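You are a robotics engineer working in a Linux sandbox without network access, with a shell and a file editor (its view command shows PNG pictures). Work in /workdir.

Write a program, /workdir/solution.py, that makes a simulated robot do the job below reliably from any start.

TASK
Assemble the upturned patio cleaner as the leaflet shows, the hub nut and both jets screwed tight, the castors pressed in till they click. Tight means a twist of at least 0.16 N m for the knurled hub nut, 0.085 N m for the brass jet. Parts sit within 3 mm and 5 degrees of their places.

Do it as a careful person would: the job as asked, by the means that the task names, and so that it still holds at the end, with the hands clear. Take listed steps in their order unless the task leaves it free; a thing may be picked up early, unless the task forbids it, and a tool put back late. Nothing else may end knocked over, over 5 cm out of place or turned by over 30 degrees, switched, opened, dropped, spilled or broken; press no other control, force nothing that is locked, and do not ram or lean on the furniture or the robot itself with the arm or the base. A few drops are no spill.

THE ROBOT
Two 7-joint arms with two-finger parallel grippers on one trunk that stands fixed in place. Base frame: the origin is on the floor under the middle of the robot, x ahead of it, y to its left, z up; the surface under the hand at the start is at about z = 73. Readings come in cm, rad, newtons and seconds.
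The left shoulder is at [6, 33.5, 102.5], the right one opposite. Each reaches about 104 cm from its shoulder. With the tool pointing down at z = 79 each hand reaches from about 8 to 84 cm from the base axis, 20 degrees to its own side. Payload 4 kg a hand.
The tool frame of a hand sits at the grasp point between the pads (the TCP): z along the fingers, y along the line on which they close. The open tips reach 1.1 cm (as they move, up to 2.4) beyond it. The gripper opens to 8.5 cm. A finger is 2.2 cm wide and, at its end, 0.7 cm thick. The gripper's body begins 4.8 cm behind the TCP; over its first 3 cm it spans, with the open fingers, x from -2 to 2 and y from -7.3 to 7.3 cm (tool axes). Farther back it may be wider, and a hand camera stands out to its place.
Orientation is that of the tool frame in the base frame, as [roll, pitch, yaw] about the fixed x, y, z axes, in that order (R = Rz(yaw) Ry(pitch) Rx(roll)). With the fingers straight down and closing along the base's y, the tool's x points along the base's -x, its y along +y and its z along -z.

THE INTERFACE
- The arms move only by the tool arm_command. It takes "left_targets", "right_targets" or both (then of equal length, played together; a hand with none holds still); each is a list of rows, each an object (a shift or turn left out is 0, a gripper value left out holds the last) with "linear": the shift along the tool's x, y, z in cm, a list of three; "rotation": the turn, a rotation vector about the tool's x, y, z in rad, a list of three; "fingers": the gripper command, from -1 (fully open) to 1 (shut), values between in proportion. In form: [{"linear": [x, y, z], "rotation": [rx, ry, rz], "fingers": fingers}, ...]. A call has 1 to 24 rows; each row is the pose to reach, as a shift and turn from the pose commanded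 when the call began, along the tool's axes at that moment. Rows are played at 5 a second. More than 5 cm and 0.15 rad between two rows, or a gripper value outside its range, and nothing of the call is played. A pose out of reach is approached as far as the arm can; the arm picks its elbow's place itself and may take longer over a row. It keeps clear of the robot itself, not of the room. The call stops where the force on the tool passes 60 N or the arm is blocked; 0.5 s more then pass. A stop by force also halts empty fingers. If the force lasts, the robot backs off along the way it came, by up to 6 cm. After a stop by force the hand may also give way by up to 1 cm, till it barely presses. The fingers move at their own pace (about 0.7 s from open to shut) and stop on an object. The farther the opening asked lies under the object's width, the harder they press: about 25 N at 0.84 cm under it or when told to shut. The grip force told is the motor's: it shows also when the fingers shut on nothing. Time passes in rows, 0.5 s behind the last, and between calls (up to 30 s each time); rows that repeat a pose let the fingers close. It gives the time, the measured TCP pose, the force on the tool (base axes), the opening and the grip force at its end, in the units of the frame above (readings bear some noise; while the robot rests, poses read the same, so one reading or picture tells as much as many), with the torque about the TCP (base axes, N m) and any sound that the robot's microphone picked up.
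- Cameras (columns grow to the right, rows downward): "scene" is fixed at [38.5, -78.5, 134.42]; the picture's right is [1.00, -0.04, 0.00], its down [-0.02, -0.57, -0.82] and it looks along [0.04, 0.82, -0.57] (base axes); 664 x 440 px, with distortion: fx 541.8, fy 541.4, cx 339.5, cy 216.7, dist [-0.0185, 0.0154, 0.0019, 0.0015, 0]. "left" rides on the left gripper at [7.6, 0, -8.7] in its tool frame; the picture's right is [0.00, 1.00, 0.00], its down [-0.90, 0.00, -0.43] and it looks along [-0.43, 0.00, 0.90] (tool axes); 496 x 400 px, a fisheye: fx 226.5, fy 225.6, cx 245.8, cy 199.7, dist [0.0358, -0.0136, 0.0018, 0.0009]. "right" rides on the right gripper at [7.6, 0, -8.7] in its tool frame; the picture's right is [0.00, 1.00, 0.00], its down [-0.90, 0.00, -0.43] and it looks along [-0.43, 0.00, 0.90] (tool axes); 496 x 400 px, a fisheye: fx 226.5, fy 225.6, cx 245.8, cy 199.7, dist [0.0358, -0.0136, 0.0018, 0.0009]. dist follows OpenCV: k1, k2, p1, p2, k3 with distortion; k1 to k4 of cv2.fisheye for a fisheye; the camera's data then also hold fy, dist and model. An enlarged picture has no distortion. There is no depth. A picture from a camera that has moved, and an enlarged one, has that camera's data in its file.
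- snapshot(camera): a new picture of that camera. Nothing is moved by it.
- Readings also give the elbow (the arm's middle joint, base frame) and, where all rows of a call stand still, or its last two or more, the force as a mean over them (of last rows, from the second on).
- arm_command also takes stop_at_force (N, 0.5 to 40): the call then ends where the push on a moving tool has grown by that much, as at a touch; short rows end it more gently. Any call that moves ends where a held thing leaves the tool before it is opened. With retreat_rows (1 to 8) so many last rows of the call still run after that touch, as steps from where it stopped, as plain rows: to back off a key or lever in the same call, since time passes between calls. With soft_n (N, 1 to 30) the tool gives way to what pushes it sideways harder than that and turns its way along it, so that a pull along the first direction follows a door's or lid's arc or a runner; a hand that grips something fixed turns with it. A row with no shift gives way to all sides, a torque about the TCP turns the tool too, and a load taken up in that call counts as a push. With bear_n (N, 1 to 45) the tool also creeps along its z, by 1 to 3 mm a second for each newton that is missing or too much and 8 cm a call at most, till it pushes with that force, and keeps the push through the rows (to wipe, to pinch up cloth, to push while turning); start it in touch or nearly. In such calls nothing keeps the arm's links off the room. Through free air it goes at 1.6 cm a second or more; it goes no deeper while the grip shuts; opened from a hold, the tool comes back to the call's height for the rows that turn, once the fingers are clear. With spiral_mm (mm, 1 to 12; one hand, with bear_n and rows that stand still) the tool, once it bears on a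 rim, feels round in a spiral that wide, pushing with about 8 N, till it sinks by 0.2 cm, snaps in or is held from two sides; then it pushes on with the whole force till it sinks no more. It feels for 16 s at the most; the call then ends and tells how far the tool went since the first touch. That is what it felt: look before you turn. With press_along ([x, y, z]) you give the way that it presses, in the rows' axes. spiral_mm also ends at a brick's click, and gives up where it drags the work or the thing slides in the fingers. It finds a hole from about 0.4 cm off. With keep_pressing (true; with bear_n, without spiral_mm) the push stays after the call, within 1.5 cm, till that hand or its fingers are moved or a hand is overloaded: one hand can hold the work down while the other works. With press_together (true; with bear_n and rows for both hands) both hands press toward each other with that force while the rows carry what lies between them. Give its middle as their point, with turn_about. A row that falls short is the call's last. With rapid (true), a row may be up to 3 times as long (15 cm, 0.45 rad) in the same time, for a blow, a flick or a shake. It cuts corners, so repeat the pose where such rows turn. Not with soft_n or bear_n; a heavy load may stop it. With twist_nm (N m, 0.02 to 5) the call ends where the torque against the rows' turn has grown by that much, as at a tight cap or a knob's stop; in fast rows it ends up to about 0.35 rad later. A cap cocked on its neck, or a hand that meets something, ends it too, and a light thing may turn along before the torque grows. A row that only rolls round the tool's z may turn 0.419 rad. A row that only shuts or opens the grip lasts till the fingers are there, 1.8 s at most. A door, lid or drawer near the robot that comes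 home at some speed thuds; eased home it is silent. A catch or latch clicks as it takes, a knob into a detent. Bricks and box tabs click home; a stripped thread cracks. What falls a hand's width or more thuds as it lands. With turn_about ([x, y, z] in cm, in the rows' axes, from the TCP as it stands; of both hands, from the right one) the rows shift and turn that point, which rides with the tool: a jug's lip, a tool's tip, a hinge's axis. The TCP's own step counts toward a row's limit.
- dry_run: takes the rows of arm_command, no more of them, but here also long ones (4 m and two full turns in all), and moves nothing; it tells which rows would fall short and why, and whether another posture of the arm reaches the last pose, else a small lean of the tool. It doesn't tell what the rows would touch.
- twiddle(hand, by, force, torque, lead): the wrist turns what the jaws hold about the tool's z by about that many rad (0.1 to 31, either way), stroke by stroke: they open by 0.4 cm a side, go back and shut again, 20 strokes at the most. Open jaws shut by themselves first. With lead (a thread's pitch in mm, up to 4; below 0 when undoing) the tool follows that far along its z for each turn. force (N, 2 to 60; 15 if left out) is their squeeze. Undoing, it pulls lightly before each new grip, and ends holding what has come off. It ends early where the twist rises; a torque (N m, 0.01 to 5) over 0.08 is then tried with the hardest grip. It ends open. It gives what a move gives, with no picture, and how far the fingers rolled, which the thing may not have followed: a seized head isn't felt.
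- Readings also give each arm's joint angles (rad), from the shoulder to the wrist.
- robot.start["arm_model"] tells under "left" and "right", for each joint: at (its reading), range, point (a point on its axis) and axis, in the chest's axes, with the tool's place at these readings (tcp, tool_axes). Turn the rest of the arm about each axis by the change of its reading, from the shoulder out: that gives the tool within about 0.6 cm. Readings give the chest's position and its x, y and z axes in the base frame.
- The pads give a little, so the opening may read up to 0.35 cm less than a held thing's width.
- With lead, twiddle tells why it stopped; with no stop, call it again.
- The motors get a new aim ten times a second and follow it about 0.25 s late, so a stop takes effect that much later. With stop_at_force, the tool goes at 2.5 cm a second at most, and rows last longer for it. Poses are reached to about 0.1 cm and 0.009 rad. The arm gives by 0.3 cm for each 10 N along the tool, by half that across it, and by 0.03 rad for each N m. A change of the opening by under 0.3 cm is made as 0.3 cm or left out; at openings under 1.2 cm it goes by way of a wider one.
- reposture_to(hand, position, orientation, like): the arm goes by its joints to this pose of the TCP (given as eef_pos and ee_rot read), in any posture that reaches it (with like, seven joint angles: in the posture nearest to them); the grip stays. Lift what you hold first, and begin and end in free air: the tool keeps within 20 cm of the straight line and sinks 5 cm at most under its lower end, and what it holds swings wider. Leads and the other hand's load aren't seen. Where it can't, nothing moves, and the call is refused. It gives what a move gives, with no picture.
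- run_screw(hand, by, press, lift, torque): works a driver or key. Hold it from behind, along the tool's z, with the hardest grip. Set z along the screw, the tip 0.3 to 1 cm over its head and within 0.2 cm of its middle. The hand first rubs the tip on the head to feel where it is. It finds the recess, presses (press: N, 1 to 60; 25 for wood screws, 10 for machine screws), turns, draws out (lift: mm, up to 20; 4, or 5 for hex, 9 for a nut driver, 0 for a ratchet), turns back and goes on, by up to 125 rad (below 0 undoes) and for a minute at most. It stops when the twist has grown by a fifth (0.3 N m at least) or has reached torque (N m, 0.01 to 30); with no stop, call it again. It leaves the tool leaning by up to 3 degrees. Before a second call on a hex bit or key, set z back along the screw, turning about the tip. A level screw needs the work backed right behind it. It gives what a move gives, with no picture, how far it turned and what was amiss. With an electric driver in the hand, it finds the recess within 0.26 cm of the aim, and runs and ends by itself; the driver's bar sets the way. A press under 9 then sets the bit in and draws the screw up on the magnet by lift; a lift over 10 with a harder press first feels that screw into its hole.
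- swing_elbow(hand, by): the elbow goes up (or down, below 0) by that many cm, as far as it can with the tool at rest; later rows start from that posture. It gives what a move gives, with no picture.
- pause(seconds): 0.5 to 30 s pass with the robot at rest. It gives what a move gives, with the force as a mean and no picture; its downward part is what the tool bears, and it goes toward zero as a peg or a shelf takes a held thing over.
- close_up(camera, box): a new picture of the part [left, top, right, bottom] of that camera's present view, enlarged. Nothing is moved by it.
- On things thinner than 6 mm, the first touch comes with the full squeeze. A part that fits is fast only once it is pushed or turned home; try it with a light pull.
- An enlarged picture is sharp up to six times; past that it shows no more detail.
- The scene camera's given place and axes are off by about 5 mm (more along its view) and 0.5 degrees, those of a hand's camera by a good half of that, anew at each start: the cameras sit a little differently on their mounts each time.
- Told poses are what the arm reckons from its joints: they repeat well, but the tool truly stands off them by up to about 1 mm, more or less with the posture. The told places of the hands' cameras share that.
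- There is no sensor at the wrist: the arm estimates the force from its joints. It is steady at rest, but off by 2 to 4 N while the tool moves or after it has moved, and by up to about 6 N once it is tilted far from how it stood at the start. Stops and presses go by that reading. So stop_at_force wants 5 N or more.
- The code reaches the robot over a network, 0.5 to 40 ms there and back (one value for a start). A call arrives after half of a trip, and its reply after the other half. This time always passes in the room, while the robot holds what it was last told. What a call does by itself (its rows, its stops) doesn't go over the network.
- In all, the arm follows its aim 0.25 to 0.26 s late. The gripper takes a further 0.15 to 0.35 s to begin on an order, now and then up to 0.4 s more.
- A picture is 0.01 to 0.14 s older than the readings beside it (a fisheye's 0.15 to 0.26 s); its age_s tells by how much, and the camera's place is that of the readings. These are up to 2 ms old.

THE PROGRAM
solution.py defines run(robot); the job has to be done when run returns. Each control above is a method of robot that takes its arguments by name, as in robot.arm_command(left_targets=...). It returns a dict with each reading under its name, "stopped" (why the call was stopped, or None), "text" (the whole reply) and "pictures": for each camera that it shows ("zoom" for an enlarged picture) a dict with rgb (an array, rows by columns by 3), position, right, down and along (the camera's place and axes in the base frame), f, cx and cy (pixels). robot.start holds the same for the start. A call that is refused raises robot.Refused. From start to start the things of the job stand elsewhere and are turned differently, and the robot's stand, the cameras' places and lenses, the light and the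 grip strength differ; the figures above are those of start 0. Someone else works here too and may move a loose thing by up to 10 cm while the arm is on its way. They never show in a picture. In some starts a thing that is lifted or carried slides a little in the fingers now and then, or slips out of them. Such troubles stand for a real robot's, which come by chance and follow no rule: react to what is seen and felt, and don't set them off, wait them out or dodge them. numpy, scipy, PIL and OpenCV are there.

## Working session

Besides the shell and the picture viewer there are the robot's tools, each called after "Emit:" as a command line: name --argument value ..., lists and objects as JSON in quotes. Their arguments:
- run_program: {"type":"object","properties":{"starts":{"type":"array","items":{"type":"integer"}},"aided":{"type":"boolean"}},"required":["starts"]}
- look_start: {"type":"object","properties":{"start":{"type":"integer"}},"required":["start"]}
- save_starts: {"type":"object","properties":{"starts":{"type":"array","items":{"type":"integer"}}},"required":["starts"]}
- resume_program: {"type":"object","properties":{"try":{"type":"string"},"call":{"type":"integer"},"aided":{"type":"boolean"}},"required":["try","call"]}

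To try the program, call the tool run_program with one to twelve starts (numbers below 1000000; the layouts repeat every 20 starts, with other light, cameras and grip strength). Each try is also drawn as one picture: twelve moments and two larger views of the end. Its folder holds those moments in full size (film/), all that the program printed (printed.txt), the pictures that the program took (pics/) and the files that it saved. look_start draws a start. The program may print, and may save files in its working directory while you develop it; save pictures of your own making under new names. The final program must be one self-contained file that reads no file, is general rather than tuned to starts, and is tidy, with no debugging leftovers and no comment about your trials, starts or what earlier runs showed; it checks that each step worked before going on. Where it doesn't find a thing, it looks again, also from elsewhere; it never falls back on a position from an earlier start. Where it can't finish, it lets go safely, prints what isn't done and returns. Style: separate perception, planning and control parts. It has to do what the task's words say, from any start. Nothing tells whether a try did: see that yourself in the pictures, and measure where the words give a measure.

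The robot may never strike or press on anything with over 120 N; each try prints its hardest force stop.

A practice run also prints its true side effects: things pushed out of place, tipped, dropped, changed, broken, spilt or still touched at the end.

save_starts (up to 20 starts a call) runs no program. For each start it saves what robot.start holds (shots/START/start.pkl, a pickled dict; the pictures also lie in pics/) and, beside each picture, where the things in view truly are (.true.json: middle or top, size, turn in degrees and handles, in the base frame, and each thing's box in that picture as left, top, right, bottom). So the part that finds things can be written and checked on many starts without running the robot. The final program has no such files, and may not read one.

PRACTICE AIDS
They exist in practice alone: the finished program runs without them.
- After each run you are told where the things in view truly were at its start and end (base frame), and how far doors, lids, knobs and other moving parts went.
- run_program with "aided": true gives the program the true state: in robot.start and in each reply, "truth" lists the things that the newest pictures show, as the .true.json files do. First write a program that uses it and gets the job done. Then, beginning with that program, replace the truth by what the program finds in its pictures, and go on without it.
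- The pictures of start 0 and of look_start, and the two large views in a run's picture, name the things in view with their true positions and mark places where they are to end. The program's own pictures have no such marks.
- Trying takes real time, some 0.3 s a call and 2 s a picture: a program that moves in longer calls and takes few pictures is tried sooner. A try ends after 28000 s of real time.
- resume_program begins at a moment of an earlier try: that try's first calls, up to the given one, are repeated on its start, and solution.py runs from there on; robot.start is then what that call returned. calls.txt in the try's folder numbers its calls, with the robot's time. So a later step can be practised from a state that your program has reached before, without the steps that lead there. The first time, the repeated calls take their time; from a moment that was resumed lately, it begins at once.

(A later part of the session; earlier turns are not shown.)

```bash
cd /workdir && cat src/h_control.py; cat tools/sv.py; cat tools/pl.py; cat dev/hooks.py | head -120; ls runs 2>/dev/null | tail -20; ls
```

```text
# ======================================================================================
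# Control
# ======================================================================================

class Setback(Exception):
    """A step didn't go as planned. If the bench may have changed, it has to be looked over again."""

    def __init__(self, reason, changed=True):
        super().__init__(reason)
        self.changed = changed


class Refusal(Setback):
    """The robot refused a call, and nothing moved."""


class Slip(Setback):
    """A part left the fingers."""


class Missing(Setback):
    """A seat is empty."""


class Link:
    """The robot's controls, its newest readings and the clicks heard."""

    def __init__(self, robot):
        self.robot = robot
        self.readings = robot.start
        self.still = False
        self.clicks = 0

    def call(self, control, **arguments):
        try:
            reply = getattr(self.robot, control)(**arguments)
        except self.robot.Refused as refusal:
            raise Refusal(f"{control} was refused: {refusal}", changed=False) from refusal
        if control != "close_up":
            self.readings, self.still = reply, control == "pause"
        self.clicks += any("heard" in line and ("snap" in line or "click" in line)
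                           for line in reply["text"].splitlines())
        return reply


@dataclasses.dataclass(eq=False)
class Load:
    kind: Kind
    grasp: Grasp
    origin: np.ndarray

    @property
    def bulk(self):
        """Points on it in the tool's frame, wherever it may swing to."""
        shares = (0.0,) if self.grasp.hinge is None else span(0, 1, 0.25)
        return np.vstack([apply(inverse(self.grasp.swung(share)), self.kind.shape.cloud[::7]) for share in shares])


class Arm:
    """One arm with its gripper and camera."""

    def __init__(self, link, side):
        start = link.readings
        self.link, self.side, self.sign = link, side, 1 if side == "left" else -1
        chest = frame(start["chest position"], Rotation.from_matrix(np.transpose(start["chest axes"])).as_matrix())
        self.kinematics = Kinematics(start["arm_model"][side], chest)
        self.lens = start["pictures"][side]
        self.camera = inverse(self.pose) @ camera_pose(self.lens)
        self.gains = white_balance(self.lens["rgb"])
        self.mount, self.mount_match = np.eye(4), 0.0
        self.load = None
        self.parked = False
        self.mishaps = []

    def reading(self, name):
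        return self.link.readings[f"{self.side}_{name}"]

    @property
    def pose(self):
        return frame(self.reading("eef_pos"), Rotation.from_euler("xyz", self.reading("ee_rot")).as_matrix())

    @property
    def joints(self):
        return np.array(self.reading("joint angles"))

    @property
    def gap(self):
        return self.reading("finger_gap")

    @property
    def held(self):
        """The part in the fingers, where it is believed to be."""
        return Thing(self.load.kind, self.pose @ inverse(self.load.grasp.tool))

    @property
    def bulk(self):
        """Points on the hand and its load, in the tool's frame."""
        return np.vstack([hand_points(round(self.gap, 1)), *([self.load.bulk] if self.load else [])])

    def move(self, control, **arguments):
        """Make a call that moves this arm, and notice if its load is gone."""
        reply = self.link.call(control, **arguments)
        self.parked = False
        if self.load and self.gap < self.load.grasp.width - 0.7:
            name, self.load = self.load.kind.name, None
            raise Slip(f"the {name} left the fingers")
        return reply

    def play(self, rows, **options):
        return self.move("arm_command", **{f"{self.side}_targets": rows}, **options)

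    def line(self, target, step=2.5, touch=None):
        """Go straight to a pose; tells whether a touch of that many newtons, or anything else, stopped it."""
        options = {"stop_at_force": touch} if touch else {}
        for _ in range(8):
            way = inverse(self.pose) @ target
            linear, spin = way[:3, 3], rotation_vector(way)
            count = max(1, math.ceil(max(np.linalg.norm(linear) / step, np.linalg.norm(spin) / 0.12)))
            rows = [{"linear": (linear * share).tolist(), "rotation": (spin * share).tolist()}
                    for share in np.arange(1, min(count, 23) + 1) / count]
            if self.play(rows + rows[-1:], **options)["stopped"]:
                return True
            if count <= 23:
                break
        return False

    def reach(self, target, step=2.5, touch=12.0):
        """Go straight to a pose through what should be free air."""
        for _ in range(2):
            if self.line(target, step, touch):
                raise Setback(f"the {self.side} hand was stopped: {self.link.readings['stopped']}")
            if distance(self.pose, target) < 0.25:
                break
        if distance(self.pose, target) > 0.6:
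            raise Setback(f"the {self.side} hand fell short", changed=False)

    def touch_down(self, target, step, touch):
        """Feel the way to a pose; tells whether it was nearly reached. A stop has to repeat to be believed."""
        for _ in range(2):
            if not self.line(target, step, touch):
                return True
            if distance(self.pose, target) < 0.35:
                self.line(raised(self.pose, 0.1))
                return True
        return False

    def rise(self, height):
        if height > 0.05:
            self.line(raised(self.pose, height), 2.0)

    def cross(self, rises, postures, target):
        """Follow a planned route: up, through the postures, and down to the pose."""
        self.rise(rises[0])
        poses = [*self.kinematics.forward(postures)[0][:-1], raised(target, rises[1])]
        for pose, joints in zip(poses, postures):
            self.reposture(pose, joints)
        if rises[1] > 0:
            self.reach(target)

    def reposture(self, pose, joints, splits=2):
        """Go to a pose by the joints, in shorter steps if the robot finds no way."""
        try:
            reply = self.move("reposture_to", hand=self.side, position=pose[:3, 3].tolist(), like=joints.tolist(),
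                              orientation=Rotation.from_matrix(pose[:3, :3]).as_euler("xyz").tolist())
        except Refusal:
            if not splits:
                raise
            half_way = (self.joints + joints) / 2
            self.reposture(self.kinematics.forward(half_way[None])[0][0], half_way, splits - 1)
            self.reposture(pose, joints, splits - 1)
            return
        if reply["stopped"]:
            raise Setback(f"the {self.side} arm was stopped: {reply['stopped']}")

    def set_gap(self, gap):
        if gap > self.gap + 0.3:
            self.load = None
        if abs(gap - self.gap) > 0.2:
            self.play([{"fingers": float(np.clip(1 - 2 * gap / OPEN, -1, 1))}] * 2)

    def bear(self, force, rows, spiral=None, way=(0.0, 0.0, 0.0)):
        """Push straight down with this force while going a level way, or after feeling round for a hole."""
        options = {"spiral_mm": spiral} if spiral else {}
        shares = np.clip(np.linspace(-0.25, 1.1, rows), 0, 1)
        return self.play([{"linear": (share * self.pose[:3, :3].T @ way).tolist()} for share in shares], bear_n=force,
                         press_along=(-self.pose[2, :3]).tolist(), **options)

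    def twiddle(self, angle, twist):
        """Screw what is between the fingers by up to this angle; tells whether the twist was reached."""
        self.load = None
        reply = self.move("twiddle", hand=self.side, by=angle, torque=twist, lead=math.copysign(THREAD_LEAD_MM, angle))
        return "rose to the torque" in (reply["stopped"] or "")

    def look(self, point, radius):
        """An enlarged picture of what lies within a radius of a point."""
        if not self.link.still:
            self.link.call("pause", seconds=0.5)
        local = apply(inverse(self.pose @ self.camera @ self.mount), point)
        middle = (self.lens["cx"], self.lens["cy"]) + self.lens["f"] * unit(local[:2]) * math.acos(unit(local)[2])
        size = np.array(self.lens["rgb"].shape[1::-1])
        half = np.clip(self.lens["f"] * math.atan2(radius, np.linalg.norm(local)), 30.0, size.min() / 2 - 1)
        middle = np.clip(middle, half, size - half)
        box = [int(value) for value in (*(middle - half), *(middle + half))]
        picture = self.link.call("close_up", camera=self.side, box=box)["pictures"]["zoom"]
        return View(picture, self.mount, [apply(self.pose, corners) for corners in hand_corners(self.gap)], self.gains)

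    def calibrate(self):
        """Find how the camera sits on the hand from pictures of the open fingers."""
        views = [self.look(apply(self.pose, (0, side * 4.6, 0.3)), 2.6) for side in (-1, 1)]
        for view in views:
            view.pose = view.pose @ inverse(self.mount)
            view.clear[3:-3, 3:-3] = 1
        mount, score = find_mount(views, self.pose)
        if score > self.mount_match:
            self.mount, self.mount_match = mount, score
# offline survey on the pictures of a run: sv.py RUN N
import sys; sys.path.insert(0,'/workdir/tools')
from pl import *
import json,cv2
def survey_views(run,n,J):
    ns=sorted(int(f.split('bench')[1][:-4]) for f in glob.glob(f'/workdir/runs/{run}/bench*.pkl')); k=min(range(len(ns)),key=lambda i:abs(ns[i]-n))
    gs=[]
    for f in sorted(glob.glob(f'/workdir/runs/{run}/pics/*_zoom.json'),key=lambda f:int(f.split('/')[-1].split('_')[0])):
        j=json.load(open(f)); j['file']=f[:-5]+'.png'
        if gs and np.linalg.norm(np.subtract(gs[-1][0]['position'],j['position']))<.3: gs[-1].append(j)
        else: gs.append([j])
    gs=[g[-5:] for g in gs if len(g)>=5 and g[0]['position'][2]>106 and abs(g[0]['along'][0]+.43)<.02][8*k:8*k+8]
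    for g in gs:
        for j in g: j['rgb']=cv2.imread(j['file'])[:,:,::-1]
    wide,close=[],[]
    for g in gs:
        arm=J.arms[0] if g[0]['position'][1]>1 else J.arms[1]
        tool=pointing_down(np.array(g[0]['position'])-(7.6,0,8.7),math.pi)
        V=[View(j,arm.mount,[apply(tool,c) for c in hand_corners(8.5)],arm.gains) for j in g]; wide.append(V[0]); close+=V[1:]
    return wide,close
if __name__=='__main__':
  for a in sys.argv[1:]:
    run,n=a.split(':'); n=int(n); J=job(run,n); b=J.bench; wide,close=survey_views(run,n,J); t=time.time()
    old=list(b.loose); missing=[s.kind for st in STEPS for s in st if s not in b.fitted]
    b.update(wide,close,{k:missing.count(k) for k in missing})
    print(a,len(wide),f'{time.time()-t:.0f}s deck {b.deck.score:.2f}',' '.join(f"{p.kind.name.split()[-1]} {p.score:.2f}"+('' if any(o.kind is p.kind and o.away(p.middle)<.5 for o in old) else f' NEW{p.middle}') for p in b.loose), 'LOST',[(o.kind.name,o.middle,round(o.score,2)) for o in old if not any(o.kind is p.kind and o.away(p.middle)<.5 for p in b.loose)])
import sys,glob,pickle,types,time,math,numpy as np
sys.path.insert(0,'/workdir/tools')
np.set_printoptions(suppress=True,precision=2,linewidth=200)
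M=types.ModuleType('sol'); sys.modules['sol']=M
for f in sorted(glob.glob('/workdir/src/*.py')): exec(compile(open(f).read(),f,'exec'),M.__dict__)
globals().update({k:v for k,v in M.__dict__.items() if not k.startswith('__')})
KINDS={k.name:k for k in M.__dict__.values() if isinstance(k,Kind) and k is not ROUND_OF_DECK}
def job(run,n=None):
    s=int(run.split('start')[1])%20
    fs=sorted(glob.glob(f'/workdir/runs/{run}/bench*.pkl'),key=lambda f:int(f.split('bench')[1][:-4]))
    f=fs[0] if n is None else min(fs,key=lambda f:abs(int(f.split('bench')[1][:-4])-n))
    d=pickle.load(open(f,'rb'))
    J=Job(types.SimpleNamespace(start=pickle.load(open(f'/workdir/shots/{s}/start.pkl','rb'))))
    b=J.bench; b.clutter=d['clutter'].astype(np.float32); b.first_clutter=pickle.load(open(fs[0],'rb'))['clutter']
    for name,pose,score in d['things']:
        t=Thing(KINDS[name],pose,score)
        if name=='deck': b.deck=t
        elif name=='castor rack': b.rack=[t]
        elif score==1:
            seat=min((s for st in STEPS for s in st if s.kind is t.kind),key=lambda s:distance(b.home(s),pose))
            b.fitted[seat]=inverse(b.home(seat))@pose; J.done.add(seat)
        else: b.loose.append(t)
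    import cv2,os
    for a in J.arms:
        a.mount=d['mounts'][a.side]
        fs=sorted(glob.glob(f'/workdir/runs/{run}/pics/000_{a.side}.png'))
        if fs: a.gains=white_balance(cv2.imread(fs[0])[:,:,::-1])
        else: print('no start picture')
    return J
def tl(T): return f"tilt {math.degrees(math.acos(np.clip(-T[2,2],-1,1))):.0f}{'u' if T[2,0]>0 else 'd'} yaw {math.degrees(heading(T[:3,0])):.0f}"


# ---- development hooks ----
import time as _time, pickle as _pickle, builtins as _b, os as _os
np.set_printoptions(suppress=True, precision=2, linewidth=200)
_J = {}
_log = open('log.txt', 'w')
def _say(*a):
    j = _J.get('job'); _b.print(f"[{_J.get('n',0)} {j.link.readings['clock'] if j else 0:.0f}s c{_time.process_time()-_J.setdefault('t0',_time.process_time()):.0f}]", *a, file=_log, flush=True)
def print(*a):
    _say('***', *a)
    if 'Fitted' not in a[0] and _J.get('said') != a: _b.print(f"[{_J.get('n',0)}]", *a)
    _J['said'] = a
def _wrap(owner, name, after):
    f = getattr(owner, name) if owner is not None else globals()[name]
    def g(*a, **k):
        r = f(*a, **k); after(r, *a, **k); return r
    if owner is None: globals()[name] = g
    else: setattr(owner, name, g)
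def _draw(tag, view, shape, pose, screens=()):
    im = np.ascontiguousarray(view.rgb[:, :, ::-1]).copy()
    p, _ = visible_edges(shape, pose, view, 0.1, screens)
    for u in view.project(apply(pose, p)) if len(p) else (): cv2.circle(im, (int(round(u[0])), int(round(u[1]))), 1, (0, 255, 255), -1)
    cv2.putText(im, f"{_J.get('n',0)} {tag}", (3, 14), 0, .5, (255, 0, 255), 1)
    cv2.imwrite(f"v{_J.get('n',0):04d}_{tag.split()[0]}.jpg", im, [1, 80])
def _init(r, job, robot): _J['job'] = job
_wrap(Job, '__init__', _init)
_T = {}
def _truth(r):
    j = _J.get('job')
    for t in r.get('truth') or ():
        p = t.get('centre'); n = t['name']
        if p is None or not any(w in n for w in ('deck', 'bearing', 'collar', 'spray', 'hub nut', 'castor', 'brass jet')): continue
        if j and any(a.load and np.linalg.norm(a.held.middle - p) < 2.5 for a in j.arms): continue
        L = _T.setdefault(n, []); p = np.array(p)
        if not any(np.linalg.norm(p - q) < 0.35 for q in L):
            L.append(p)
            if _J.get('n', 0) > 66: _say('   TRUE', n, p, t.get('yaw'), 'tilt', t.get('tilt'))
def _call(r, link, control, **k):
    _J['n'] = _J.get('n', 0) + 1
    _truth(r)
    extra = [l for l in r['text'].split('\n') if not l.startswith(('left_', 'right_', 'clock', 'chest')) and 'joints allow' not in l and l.strip()]
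    side = k.get('hand') or ('left' if 'left_targets' in k else 'right')
    if control == 'twiddle' or 'bear_n' in k or (control != 'close_up' and (r.get('stopped') or any('heard' in l for l in extra))):
        _say('  ', control, {a: b for a, b in k.items() if a in ('bear_n', 'spiral_mm', 'stop_at_force', 'by')}, r[side + '_eef_pos'], 'F', r[side + '_wrist_force'], 'gap', r[side + '_finger_gap'], ' | '.join(extra)[:330])
_wrap(Link, 'call', _call)
def _update(r, b, wide, close, wanted):
    _say('survey', r, 'votes', round(b.key_votes, 2), *[f"\n      {t.kind.name} {t.middle[0]:.1f},{t.middle[1]:.1f},{t.middle[2]:.1f} {math.degrees(heading(t.pose[:3,0])):.0f} lean {math.degrees(lean(t.pose)):.0f} s{t.score:.2f}" for t in b.things if t.score != 1])
    _pickle.dump(dict(things=[(t.kind.name, t.pose, t.score) for t in b.things], clutter=b.clutter.astype(np.float16), mounts={a.side: a.mount for a in _J['job'].arms}), open(f"bench{_J['n']}.pkl", 'wb'))
_wrap(Bench, 'update', _update)
_wrap(Arm, 'calibrate', lambda r, a: _say('mount', a.side, difference(a.mount, np.eye(4))[:3], round(a.mount_match, 2)))
def _tilt(T): return f"tilt {math.degrees(math.acos(min(1, -T[2,2]))):.0f}{'u' if T[2,0]>0 else 'd'} camyaw {math.degrees(heading(T[:3,0])):.0f}"
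def _choose(r, job, seats):
    m = r[0]; _say('CHOOSE', m.part.kind.name, m.part.middle, m.arm.side, f'cost {m.cost:.2f} w{m.grasp.width:.2f} grasp {m.grasp.cost:.2f} spare {m.grasp.spare}', 'pick', _tilt(m.part.pose @ m.grasp.tool), 'place', _tilt(m.goal.pose @ m.grasp.swung()), m.goal.pose[:3, 3], 'seat' if m.goal.seat else f'SLIDE {m.manner} {m.approach} {m.stroke}' if isinstance(m, Slide) else 'STOPOVER')
_wrap(Job, 'choose', _choose)
_last = {}
def _look(r, arm, *a, **k): _last['view'] = r
_wrap(Arm, 'look', _look)
_lap = Job.look_at_part
def _look_at_part(job, arm, part, afresh, **k):
    before = part.pose.copy()
    try: _lap(job, arm, part, afresh, **k)
    finally:
        _say(' part', part.kind.name, f's{part.score:.2f} lean {math.degrees(lean(part.pose)):.0f}', part.middle, difference(part.pose @ shift(*part.kind.middle), before @ shift(*part.kind.middle))); _draw('part ' + part.kind.name, _last['view'], part.kind.shape, part.pose)
Job.look_at_part = _look_at_part
def _held(r, kind, expected, tool, view):
    d = difference(inverse(tool) @ r.pose @ shift(*kind.middle), inverse(tool) @ expected @ shift(*kind.middle))
    _say(' held', f's{r.score:.2f}', d, 'gap', [a.gap for a in _J['job'].arms if a.load]); _draw(f'held {r.score:.2f}', view, kind.shape, r.pose)
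_wrap(None, 'find_held', _held)
def _near(r, shape, expected, pivot, view, screens, reach):
    _say(' seat', f's{r[1]:.2f}', difference(r[0] @ shift(*pivot), expected @ shift(*pivot)), f'deckz {r[0][2,3]:.2f}', _J.get('deck', '')); _draw(f'seat {r[1]:.2f}', view, shape, r[0], screens)
_wrap(None, 'find_near', _near)
_fd = Bench.follow_deck
def _follow(b, view, screens):
    before = b.deck.pose.copy(); r = _fd(b, view, screens)
    _J['deck'] = f'| deck s{b.deck.score:.2f} {difference(b.deck.pose, before)[[0,1,2,5]]} play {math.degrees(b.bar_play):.1f}'
    if b.deck.score < 0.5: _draw(f'deck {b.deck.score:.2f}', view, Shape(BOWL, *b.assembly().solids), b.deck.pose, screens); _say(_J['deck'])
    return r
Bench.follow_deck = _follow
def _seated(r, seat, home, yaw, view, screens):
    st = inverse(home) @ r.pose
    _say(' stance', seat.kind.name, st[:3, 3], f'lean {lean(st):.3f} yaw {math.degrees(heading(st[:3,0])):.0f} s{r.score:.2f}'); _draw('stance', view, seat.kind.shape, r.pose, screens)
_wrap(None, 'find_seated', _seated)
_lg = Job.let_go
def _let_go(job, arm):
    if arm.load:
        for seat, p in job.bench.fitted.items():
            if seat not in job.done: _say(' release', p[:3, 3], 'F', arm.reading('wrist_force'))
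    _lg(job, arm)
Job.let_go = _let_go
_SEATS = [s for st in STEPS for s in st]
_KINDS = {k.name: k for k in (DECK, RACK, BEARING, COLLAR, BAR, NUT, JET, CASTOR)}
def _dump(job):
    b = job.bench; ix = _SEATS.index
    if b.deck is None: return
    _pickle.dump(dict(things=[(t.kind.name, t.pose, float(t.score)) for t in [b.deck, *b.rack, *b.loose]], clutter=b.clutter[::2, ::2].astype(np.float16),
        mounts={a.side: a.mount for a in job.arms}, parked={a.side: a.parked for a in job.arms}, fitted={ix(s): p for s, p in b.fitted.items()}, done=[ix(s) for s in job.done],
        votes=b.key_votes, play=b.bar_play, start=_J.get('start')), open(f"state{_J['n']}.pkl", 'wb'))
def _restore(job, d):
    b = job.bench; b.clutter = d['clutter'].astype(np.float32).repeat(2, 0).repeat(2, 1); b.key_votes = d['votes']; b.first_clutter = b.clutter; b.bar_play = d['play']
    for name, pose, score in d['things']:
        t = Thing(_KINDS[name], pose, score)
        if t.kind is DECK: b.deck = t
        elif t.kind is RACK: b.rack = [t]
        else: b.loose.append(t)
    b.fitted = {_SEATS[i]: p for i, p in d['fitted'].items()}; job.done = {_SEATS[i] for i in d['done']}; job.stale = False; job.seen = set(b.fitted); job.clicks_before = {s: 0 for s in b.fitted}; job.surveys = 1
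    for a in job.arms: a.mount, a.mount_match, a.parked = d['mounts'][a.side], 1.0, d['parked'][a.side]
_adv = Job.advance
def _advance(job, step):
    _dump(job); return _adv(job, step)
Job.advance = _advance
_wb = white_balance
def white_balance(rgb): return _wb(rgb) if rgb.shape[2] else np.ones(3, np.float32)
def _keep_start(r, job, robot):
    s = dict(robot.start); s.pop('truth', None)
    for a in job.arms: a.gains = s.setdefault('gains' + a.side, a.gains)
    _say('gains', *[a.gains for a in job.arms])
    s['pictures'] = {k: {**p, 'rgb': np.zeros((*p['rgb'].shape[:2], 0), np.uint8)} for k, p in s['pictures'].items()}
    _J['start'] = s
_wrap(Job, '__init__', _keep_start)
035_start85
035_start86
035_start87
035_start89
036_start83
036_start85
036_start86
036_start89
036_start90
036_start91
037_start100
037_start101
037_start102
037_start103
037_start104
037_start105
037_start106
037_start107
037_start108
037_start109
dev
pics
runs
shots
solution.py
src
start0
tools
```

```bash
cd /workdir && for r in 037_start101 037_start106; do echo == $r; grep -n "Setback\|Fitted" runs/$r/log.txt | cut -c1-140; done; grep -h "stance brass" runs/03[4-7]*/log.txt | awk '{print}' | head -0; cat tools/lg.sh
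```

```text
== 037_start101
32:[99 122s c53] *** Fitted: ball bearing
45:[132 164s c56] *** Fitted: blue collar
60:[164 209s c60] *** Fitted: spray bar
88:[231 483s c67] *** Fitted: hub nut
109:[290 666s c71] *** Fitted: brass jet
137:[360 836s c78] *** Setback: the brass jet isn't on its seat
176:[512 1137s c150] *** Fitted: brass jet
209:[613 1289s c161] *** Fitted: castor
239:[695 1401s c171] *** Fitted: castor
273:[799 1567s c186] *** Fitted: castor
301:[893 1738s c199] *** Fitted: castor
== 037_start106
25:[80 100s c49] *** Setback: the ball bearing left the fingers
56:[180 219s c96] *** Fitted: ball bearing
71:[213 261s c99] *** Fitted: blue collar
84:[244 304s c108] *** Fitted: spray bar
112:[309 573s c113] *** Fitted: hub nut
133:[365 753s c118] *** Fitted: brass jet
151:[411 810s c125] *** Setback: the brass jet isn't on its seat
165:[481 893s c164] *** Setback: the brass jet isn't where it was seen
179:[544 965s c213] *** Setback: the brass jet isn't where it was seen
192:[608 1036s c253] *** Setback: the brass jet is hidden from the hand's camera
195:[612 1041s c256] *** Setback: the brass jet isn't where it was seen
232:[741 1304s c315] *** Fitted: brass jet
256:[808 1396s c324] *** Fitted: castor
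279:[874 1496s c333] *** Fitted: castor
312:[971 1646s c350] *** Fitted: castor
344:[1075 1817s c364] *** Fitted: castor
# lg.sh DIR FROM TO
awk -v a=$2 -v b=$3 '{ if (match($0,/^\[[0-9]+/)) n=substr($0,2,RLENGTH-1)+0; if (n>=a && n<=b) print }' /workdir/runs/$1/log.txt | sed 's/stopped in row \([0-9]*\) ([a-z]* hand): the force on the tool changed.*/TOUCH r\1/; s/the twist at the wrist rose to the torque asked for/TIGHT/; s/arm_command //; s/stop_at_force/sf/; s/ \+/ /g; s/ [0-9]*s c[-0-9]*\]/]/' | cut -c1-${4:-200}
```

```bash
cd /workdir && sh tools/lg.sh 037_start101 290 362 190; echo; sh tools/lg.sh 037_start106 365 412 190
```

```text
[290] seat s0.78 [-0.06 -0.08 0.11 0.01 -0. -0.01] deckz 73.17 | deck s0.68 [ 0.22 0.11 -0.07 -0. ] play -2.1
[290] stance brass jet [ 0. -0.02 -0.05] lean 0.018 yaw 30 s0.86
[290] *** Fitted: brass jet
[290] CHOOSE brass jet [32.05 10.57 73.8 ] left cost 3.56 w1.85 grasp 0.52 spare 1.4 pick tilt 14d camyaw -27 place tilt 14d camyaw -120 [31.49 11.84 73.8 ] STOPOVER
[294] part brass jet s0.86 lean 90 [32.11 10.53 73.8 ] [ 0.06 -0.04 0. -0. 0. -0. ]
[298] part brass jet s0.83 lean 90 [32.13 10.53 73.8 ] [ 0.02 0. 0. 0. 0. -0. ]
[306] TRUE brass jet [31. 11. 73.8] -30.0 tilt 90
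[307] CHOOSE brass jet [31. 11. 73.8] left cost 2.51 w1.85 grasp 1.15 spare 1.4 pick tilt 35d camyaw -120 place tilt 55u camyaw 87 [48.45 16.06 76.91] seat
[312] part brass jet s0.84 lean 90 [30.94 10.95 73.8 ] [-0.06 -0.05 -0. -0. -0. 0.01]
[316] part brass jet s0.75 lean 90 [30.92 10.93 73.79] [-0.02 -0.02 -0. -0. 0. 0. ]
[324] held s0.86 [-0.08 -0.03 0.02 0.01 0.02 -0. ] gap [1.84]
[326] seat s0.81 [ 0.06 0.01 0.01 0. 0. -0.02] deckz 73.01 | deck s0.84 [-0.05 0.15 -0.12 0. ] play -2.5
[329] held s0.84 [ 0.05 0.01 0.02 0.01 -0. -0. ] gap [1.84]
[331] seat s0.89 [ 0.06 0.01 -0.01 -0. 0. -0.02] deckz 73.00 | deck s0.86 [-0.05 0.02 -0. 0. ] play -2.5
[333] TRUE brass jet [48.4 0.7 78.2] 2.0 tilt 2
[333] {'sf': 6.0} [48.44, 14.46, 79.7] F [-2.6, 0.9, 3.2] gap 1.84 TOUCH r10
[333] release [ 0.07 -0.01 0.58] F [-2.6, 0.9, 3.2]
[334] TRUE brass jet [48.5 16.2 78.4] 179.0 tilt 0
[338] seat s0.30 [-0.37 0.02 0.01 -0. -0. -0.01] deckz 73.00 | deck s0.84 [-0.09 -0.01 -0. -0. ] play -2.5
[338] stance brass jet [-0.01 0. 0.79] lean 0.021 yaw 32 s0.52
[346] seat s0.14 [-0.09 -0.06 -0.02 0. -0. 0.01] deckz 72.96 | deck s0.60 [ 0.04 0.01 -0.01 0. ] play -2.5
[346] stance brass jet [-0.01 -0. 0.74] lean 0.010 yaw 31 s0.81
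[349] twiddle {'by': 7.0} [48.38, 16.37, 80.02] F [-0.1, -2.7, -1.3] gap 2.45 fingers rolled: 6.999 | strokes: 3
[352] TRUE brass jet [42.4 10.3 74.2] 179.0 tilt 90
[352] TRUE brass jet [47.6 0.7 78.1] -4.0 tilt 1
[352] twiddle {'by': 7.0} [48.61, 16.3, 79.76] F [0.0, -2.3, 0.0] gap 0.0 fingers rolled: 4.363 | strokes: 2 | stopped: the grip shut on nothing
[355] twiddle {'by': 7.0} [48.43, 16.26, 79.79] F [1.1, -2.4, 1.2] gap 0.0 fingers rolled: 0.035 | strokes: 1 | stopped: the grip shut on nothing
[356] TRUE brass jet [48.2 0.6 77.8] 1.0 tilt 1
[360] seat s0.77 [ 0.02 0.01 0.03 -0. -0. -0.01] deckz 72.99 | deck s0.65 [ 0.09 -0.03 -0.04 -0. ] play 1.6
[360] stance brass jet [-0.04 -0.05 -0.26] lean 0.013 yaw 36 s0.00
[360] *** Setback: the brass jet isn't on its seat

[365] seat s0.70 [-0.03 -0.01 0.03 0. 0. -0.01] deckz 72.98 | deck s0.59 [ 0.07 0.07 -0.06 0. ] play -2.5
[365] stance brass jet [ 0.02 -0.02 -0.05] lean 0.012 yaw -6 s0.83
[365] *** Fitted: brass jet
[365] CHOOSE brass jet [ 50.57 -15.51 73.8 ] left cost 2.04 w1.85 grasp 1.18 spare 1.4 pick tilt 45u camyaw -44 place tilt 45d camyaw -123 [53.46 16.14 76.76] seat
[372] part brass jet s0.68 lean 90 [ 50.46 -15.59 73.8 ] [-0.1 -0.09 0. 0. -0. -0. ]
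[376] part brass jet s0.74 lean 90 [ 50.43 -15.59 73.8 ] [-0.04 0.01 -0. 0. -0. 0. ]
[387] held s0.74 [-0. 0.02 0.09 0. -0. -0.01] gap [1.83]
[389] seat s0.78 [ 0.13 0.16 0.09 0. 0. -0.01] deckz 72.97 | deck s0.54 [-0.16 0.03 -0.06 -0.01] play -3.0
[392] held s0.73 [-0.05 -0.03 -0.02 -0. -0. -0. ] gap [1.83]
[394] seat s0.71 [ 0.17 0.22 0.08 0. 0. -0.01] deckz 73.00 | deck s0.51 [-0.18 -0.25 -0.06 0. ] play -2.5
[397] held s0.73 [-0. 0.02 -0.03 -0. -0. -0. ] gap [1.83]
[398] | deck s0.50 [-0.44 -0.47 -0.08 -0. ] play 2.5
[399] seat s0.17 [-0.12 -0.19 0.01 0. 0. 0. ] deckz 72.94 | deck s0.50 [-0.44 -0.47 -0.08 -0. ] play 2.5
[402] held s0.74 [ 0.03 -0.02 -0.08 0. -0.01 -0. ] gap [1.83]
[403] | deck s0.47 [ 0.08 -0.06 -0.01 -0. ] play 0.7
[404] seat s0.27 [ 0.64 0.52 0.07 -0. -0. -0.01] deckz 73.00 | deck s0.47 [ 0.08 -0.06 -0.01 -0. ] play 0.7
[406] release [ 0.03 -0.02 0.43] F [-1.4, -0.9, 1.9]
[407] TRUE brass jet [52.8 15.9 78.5] 165.0 tilt 0
[411] seat s0.67 [ 0.13 -0. 0.03 0. -0. -0.01] deckz 72.93 | deck s0.52 [ 0.24 0.39 -0.02 -0. ] play -2.1
[411] stance brass jet [-0.03 0.09 1.16] lean 0.025 yaw 74 s0.16
[411] *** Setback: the brass jet isn't on its seat
```

```bash
cd /workdir && for r in runs/03[3-7]*; do awk -v r=$(basename $r) '/CHOOSE brass/{f=1} f&&/release/{rel=$0} f&&rel!=""&&/ seat s/{seat=$0} f&&rel!=""&&/stance brass/{sub(/.*release/,"",rel); sub(/F.*/,"",rel); s=$0; sub(/.*brass jet/,"",s); sub(/.* seat /,"",seat); split(seat,q," "); n=split(seat,p,"play"); print r, rel, "|", q[1], "play", p[2], "|", s; rel=""; f=0}' $r/log.txt; done | sed 's/ \+/ /g' | cut -c5-150
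```

```text
start49 [0.02 0.11 0.45] | s0.79 play -2.5 | [0.02 0.02 0.62] lean 0.015 yaw 44 s0.55
start60 [-0.04 0.01 0.38] | s0.82 play 3.9 | [ 0.07 -0.02 0.37] lean 0.020 yaw 15 s0.80
start60 [-0.01 0. 0.31] | s0.83 play -1.6 | [ 0.01 -0. 0.46] lean 0.016 yaw 12 s0.83
start61 [ 0.09 -0.07 0.33] | s0.63 play -0.2 | [-0.02 -0.01 0.26] lean 0.037 yaw 29 s0.79
start61 [-0.01 0.03 0.71] | s0.77 play -3.4 | [-0.05 0.03 0.71] lean 0.021 yaw 29 s0.79
start64 [ 0. -0.01 0.43] | s0.74 play 0.2 | [ 0.05 -0.02 0.41] lean 0.015 yaw -0 s0.82
start64 [0.11 0. 0.36] | s0.60 play -3.4 | [ 0.03 -0.01 0.45] lean 0.011 yaw 30 s0.73
start68 [0.01 0.05 0.4 ] | s0.68 play -0.7 | [-0.02 0. 0.35] lean 0.011 yaw 0 s0.85
start74 [ 0.06 -0.03 0.51] | s0.65 play 0.7 | [0. 0. 0.46] lean 0.010 yaw 15 s0.84
start74 [0.01 0.07 0.37] | s0.49 play -2.1 | [-0.01 -0.18 0.49] lean 0.024 yaw 55 s0.67
start75 [0.04 0.05 0.39] | s0.69 play 0.2 | [ 0.02 -0.02 0.45] lean 0.003 yaw 90 s0.75
start75 [0.03 0.06 0.41] | s0.83 play -2.5 | [-0.11 0.02 0.55] lean 0.006 yaw 29 s0.82
start76 [0.04 0. 0.37] | s0.76 play -0.7 | [0. 0.03 0.44] lean 0.010 yaw 105 s0.89
start76 [ 0.04 -0.02 0.54] | s0.34 play -2.5 | [-0.05 0.02 0.79] lean 0.021 yaw 18 s0.53
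start76 [ 0.04 -0.03 0.35] | s0.76 play 2.5 | [-0.01 -0.02 0.62] lean 0.018 yaw 15 s0.84
start77 [0. 0.04 0.35] | s0.73 play -1.6 | [0.09 0. 0.35] lean 0.018 yaw 29 s0.80
start77 [-0.03 -0.05 0.55] | s0.88 play -1.1 | [-0.02 0.02 0.54] lean 0.018 yaw 44 s0.90
start78 [0.02 0.04 0.39] | s0.75 play -0.7 | [0.05 0.02 0.43] lean 0.016 yaw 45 s0.81
start78 [ 0.04 -0.07 0.39] | s0.65 play -2.5 | [ 0.02 -0.01 0.58] lean 0.008 yaw 29 s0.87
start79 [ 0.06 -0.06 0.41] | s0.79 play -0.2 | [0.05 0.02 0.44] lean 0.017 yaw 60 s0.84
start79 [0.01 0.07 0.37] | s0.82 play -2.1 | [-0.09 0.02 0.52] lean 0.005 yaw 30 s0.80
start82 [0.1 0.02 0.29] | s0.51 play -3.0 | [0.07 0.05 0.34] lean 0.054 yaw 29 s0.73
start82 [0.03 0.01 0.34] | s0.79 play -2.5 | [-0.02 -0.02 0.48] lean 0.017 yaw 74 s0.78
start85 [ 0.01 -0.03 0.45] | s0.77 play 0.7 | [-0.01 -0. 0.46] lean 0.016 yaw 16 s0.50
start87 [0.03 0.08 0.42] | s0.80 play 2.5 | [0.06 0.02 0.38] lean 0.011 yaw 31 s0.78
start87 [0.05 0.07 0.38] | s0.75 play 0.7 | [-0.01 0.02 0.48] lean 0.018 yaw 121 s0.89
start86 [ 0.04 -0.05 0.35] | s0.76 play 2.5 | [0.06 0. 0.39] lean 0.013 yaw 30 s0.90
start86 [-0. -0.01 0.4 ] | s0.55 play -1.6 | [-0.01 0.02 0.45] lean 0.020 yaw 31 s0.74
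start89 [ 0.07 -0.01 0.33] | s0.72 play -1.1 | [0.05 0. 0.44] lean 0.013 yaw 30 s0.87
start90 [ 0.05 -0.02 0.31] | s0.81 play 2.1 | [0.06 0.01 0.4 ] lean 0.006 yaw 30 s0.90
start91 [0.08 0.02 0.4 ] | s0.65 play 0.2 | [ 0.04 -0.02 0.47] lean 0.018 yaw 0 s0.83
start91 [ 0.09 -0.05 0.28] | s0.57 play -2.1 | [0.01 0.01 0.47] lean 0.014 yaw 31 s0.77
start100 [-0.02 -0.01 0.29] | s0.81 play -3.9 | [ 0.14 -0.05 0.29] lean 0.023 yaw 15 s0.80
start100 [ 0.07 -0.02 0.41] | s0.78 play -2.1 | [-0.03 -0.02 0.65] lean 0.021 yaw 1 s0.87
start101 [0.05 0.04 0.34] | s0.62 play 0.2 | [0.06 0.01 0.42] lean 0.008 yaw 30 s0.89
start101 [ 0.07 -0.01 0.58] | s0.30 play -2.5 | [-0.01 0. 0.79] lean 0.021 yaw 32 s0.52
start101 [ 0. -0.02 0.48] | s0.83 play 3.0 | [-0. -0.05 0.62] lean 0.027 yaw 67 s0.53
start102 [0.03 0.01 0.36] | s0.82 play -0.2 | [0.05 0.01 0.48] lean 0.011 yaw 31 s0.85
start102 [-0.09 0.05 0.35] | s0.75 play -1.1 | [0.04 0.02 0.45] lean 0.018 yaw -20 s0.82
start103 [0.03 0.01 0.45] | s0.76 play 0.2 | [0.04 0.01 0.5 ] lean 0.011 yaw 45 s0.52
start103 [0.13 0.04 0.35] | s0.55 play -1.1 | [0.06 0.01 0.49] lean 0.005 yaw 30 s0.80
start104 [ 0.03 -0.01 0.4 ] | s0.68 play 0.2 | [-0.03 -0.01 0.41] lean 0.021 yaw -1 s0.88
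start104 [-0.03 0.02 0.4 ] | s0.75 play -1.1 | [-0.13 0. 0.56] lean 0.015 yaw 30 s0.77
start105 [ 0.09 -0.02 0.34] | s0.66 play 0.2 | [0.06 0.01 0.38] lean 0.007 yaw 33 s0.86
start105 [ 0.05 -0.01 0.42] | s0.82 play -3.4 | [-0.02 -0.03 0.64] lean 0.020 yaw 15 s0.87
start106 [-0.01 0.05 0.48] | s0.71 play -2.1 | [-0.03 -0.03 0.36] lean 0.033 yaw 55 s0.82
start106 [ 0.03 -0.02 0.43] | s0.67 play -2.1 | [-0.03 0.09 1.16] lean 0.025 yaw 74 s0.16
start106 [-0.03 0. 0.39] | s0.76 play -3.4 | [-0.08 0.01 0.65] lean 0.020 yaw -15 s0.84
start107 [0.01 0.05 0.31] | s0.79 play -0.2 | [0.12 0. 0.33] lean 0.018 yaw 29 s0.82
start107 [0. 0.01 0.56] | s0.85 play -0.2 | [0. 0.01 0.51] lean 0.017 yaw -1 s0.85
start109 [-0.02 0.01 0.46] | s0.69 play 0.2 | [-0.01 0.03 0.5 ] lean 0.005 yaw 30 s0.88
start109 [ 0.07 -0.04 0.4 ] | s0.61 play -3.0 | [ 0.05 -0.01 0.48] lean 0.004 yaw 31 s0.76
```

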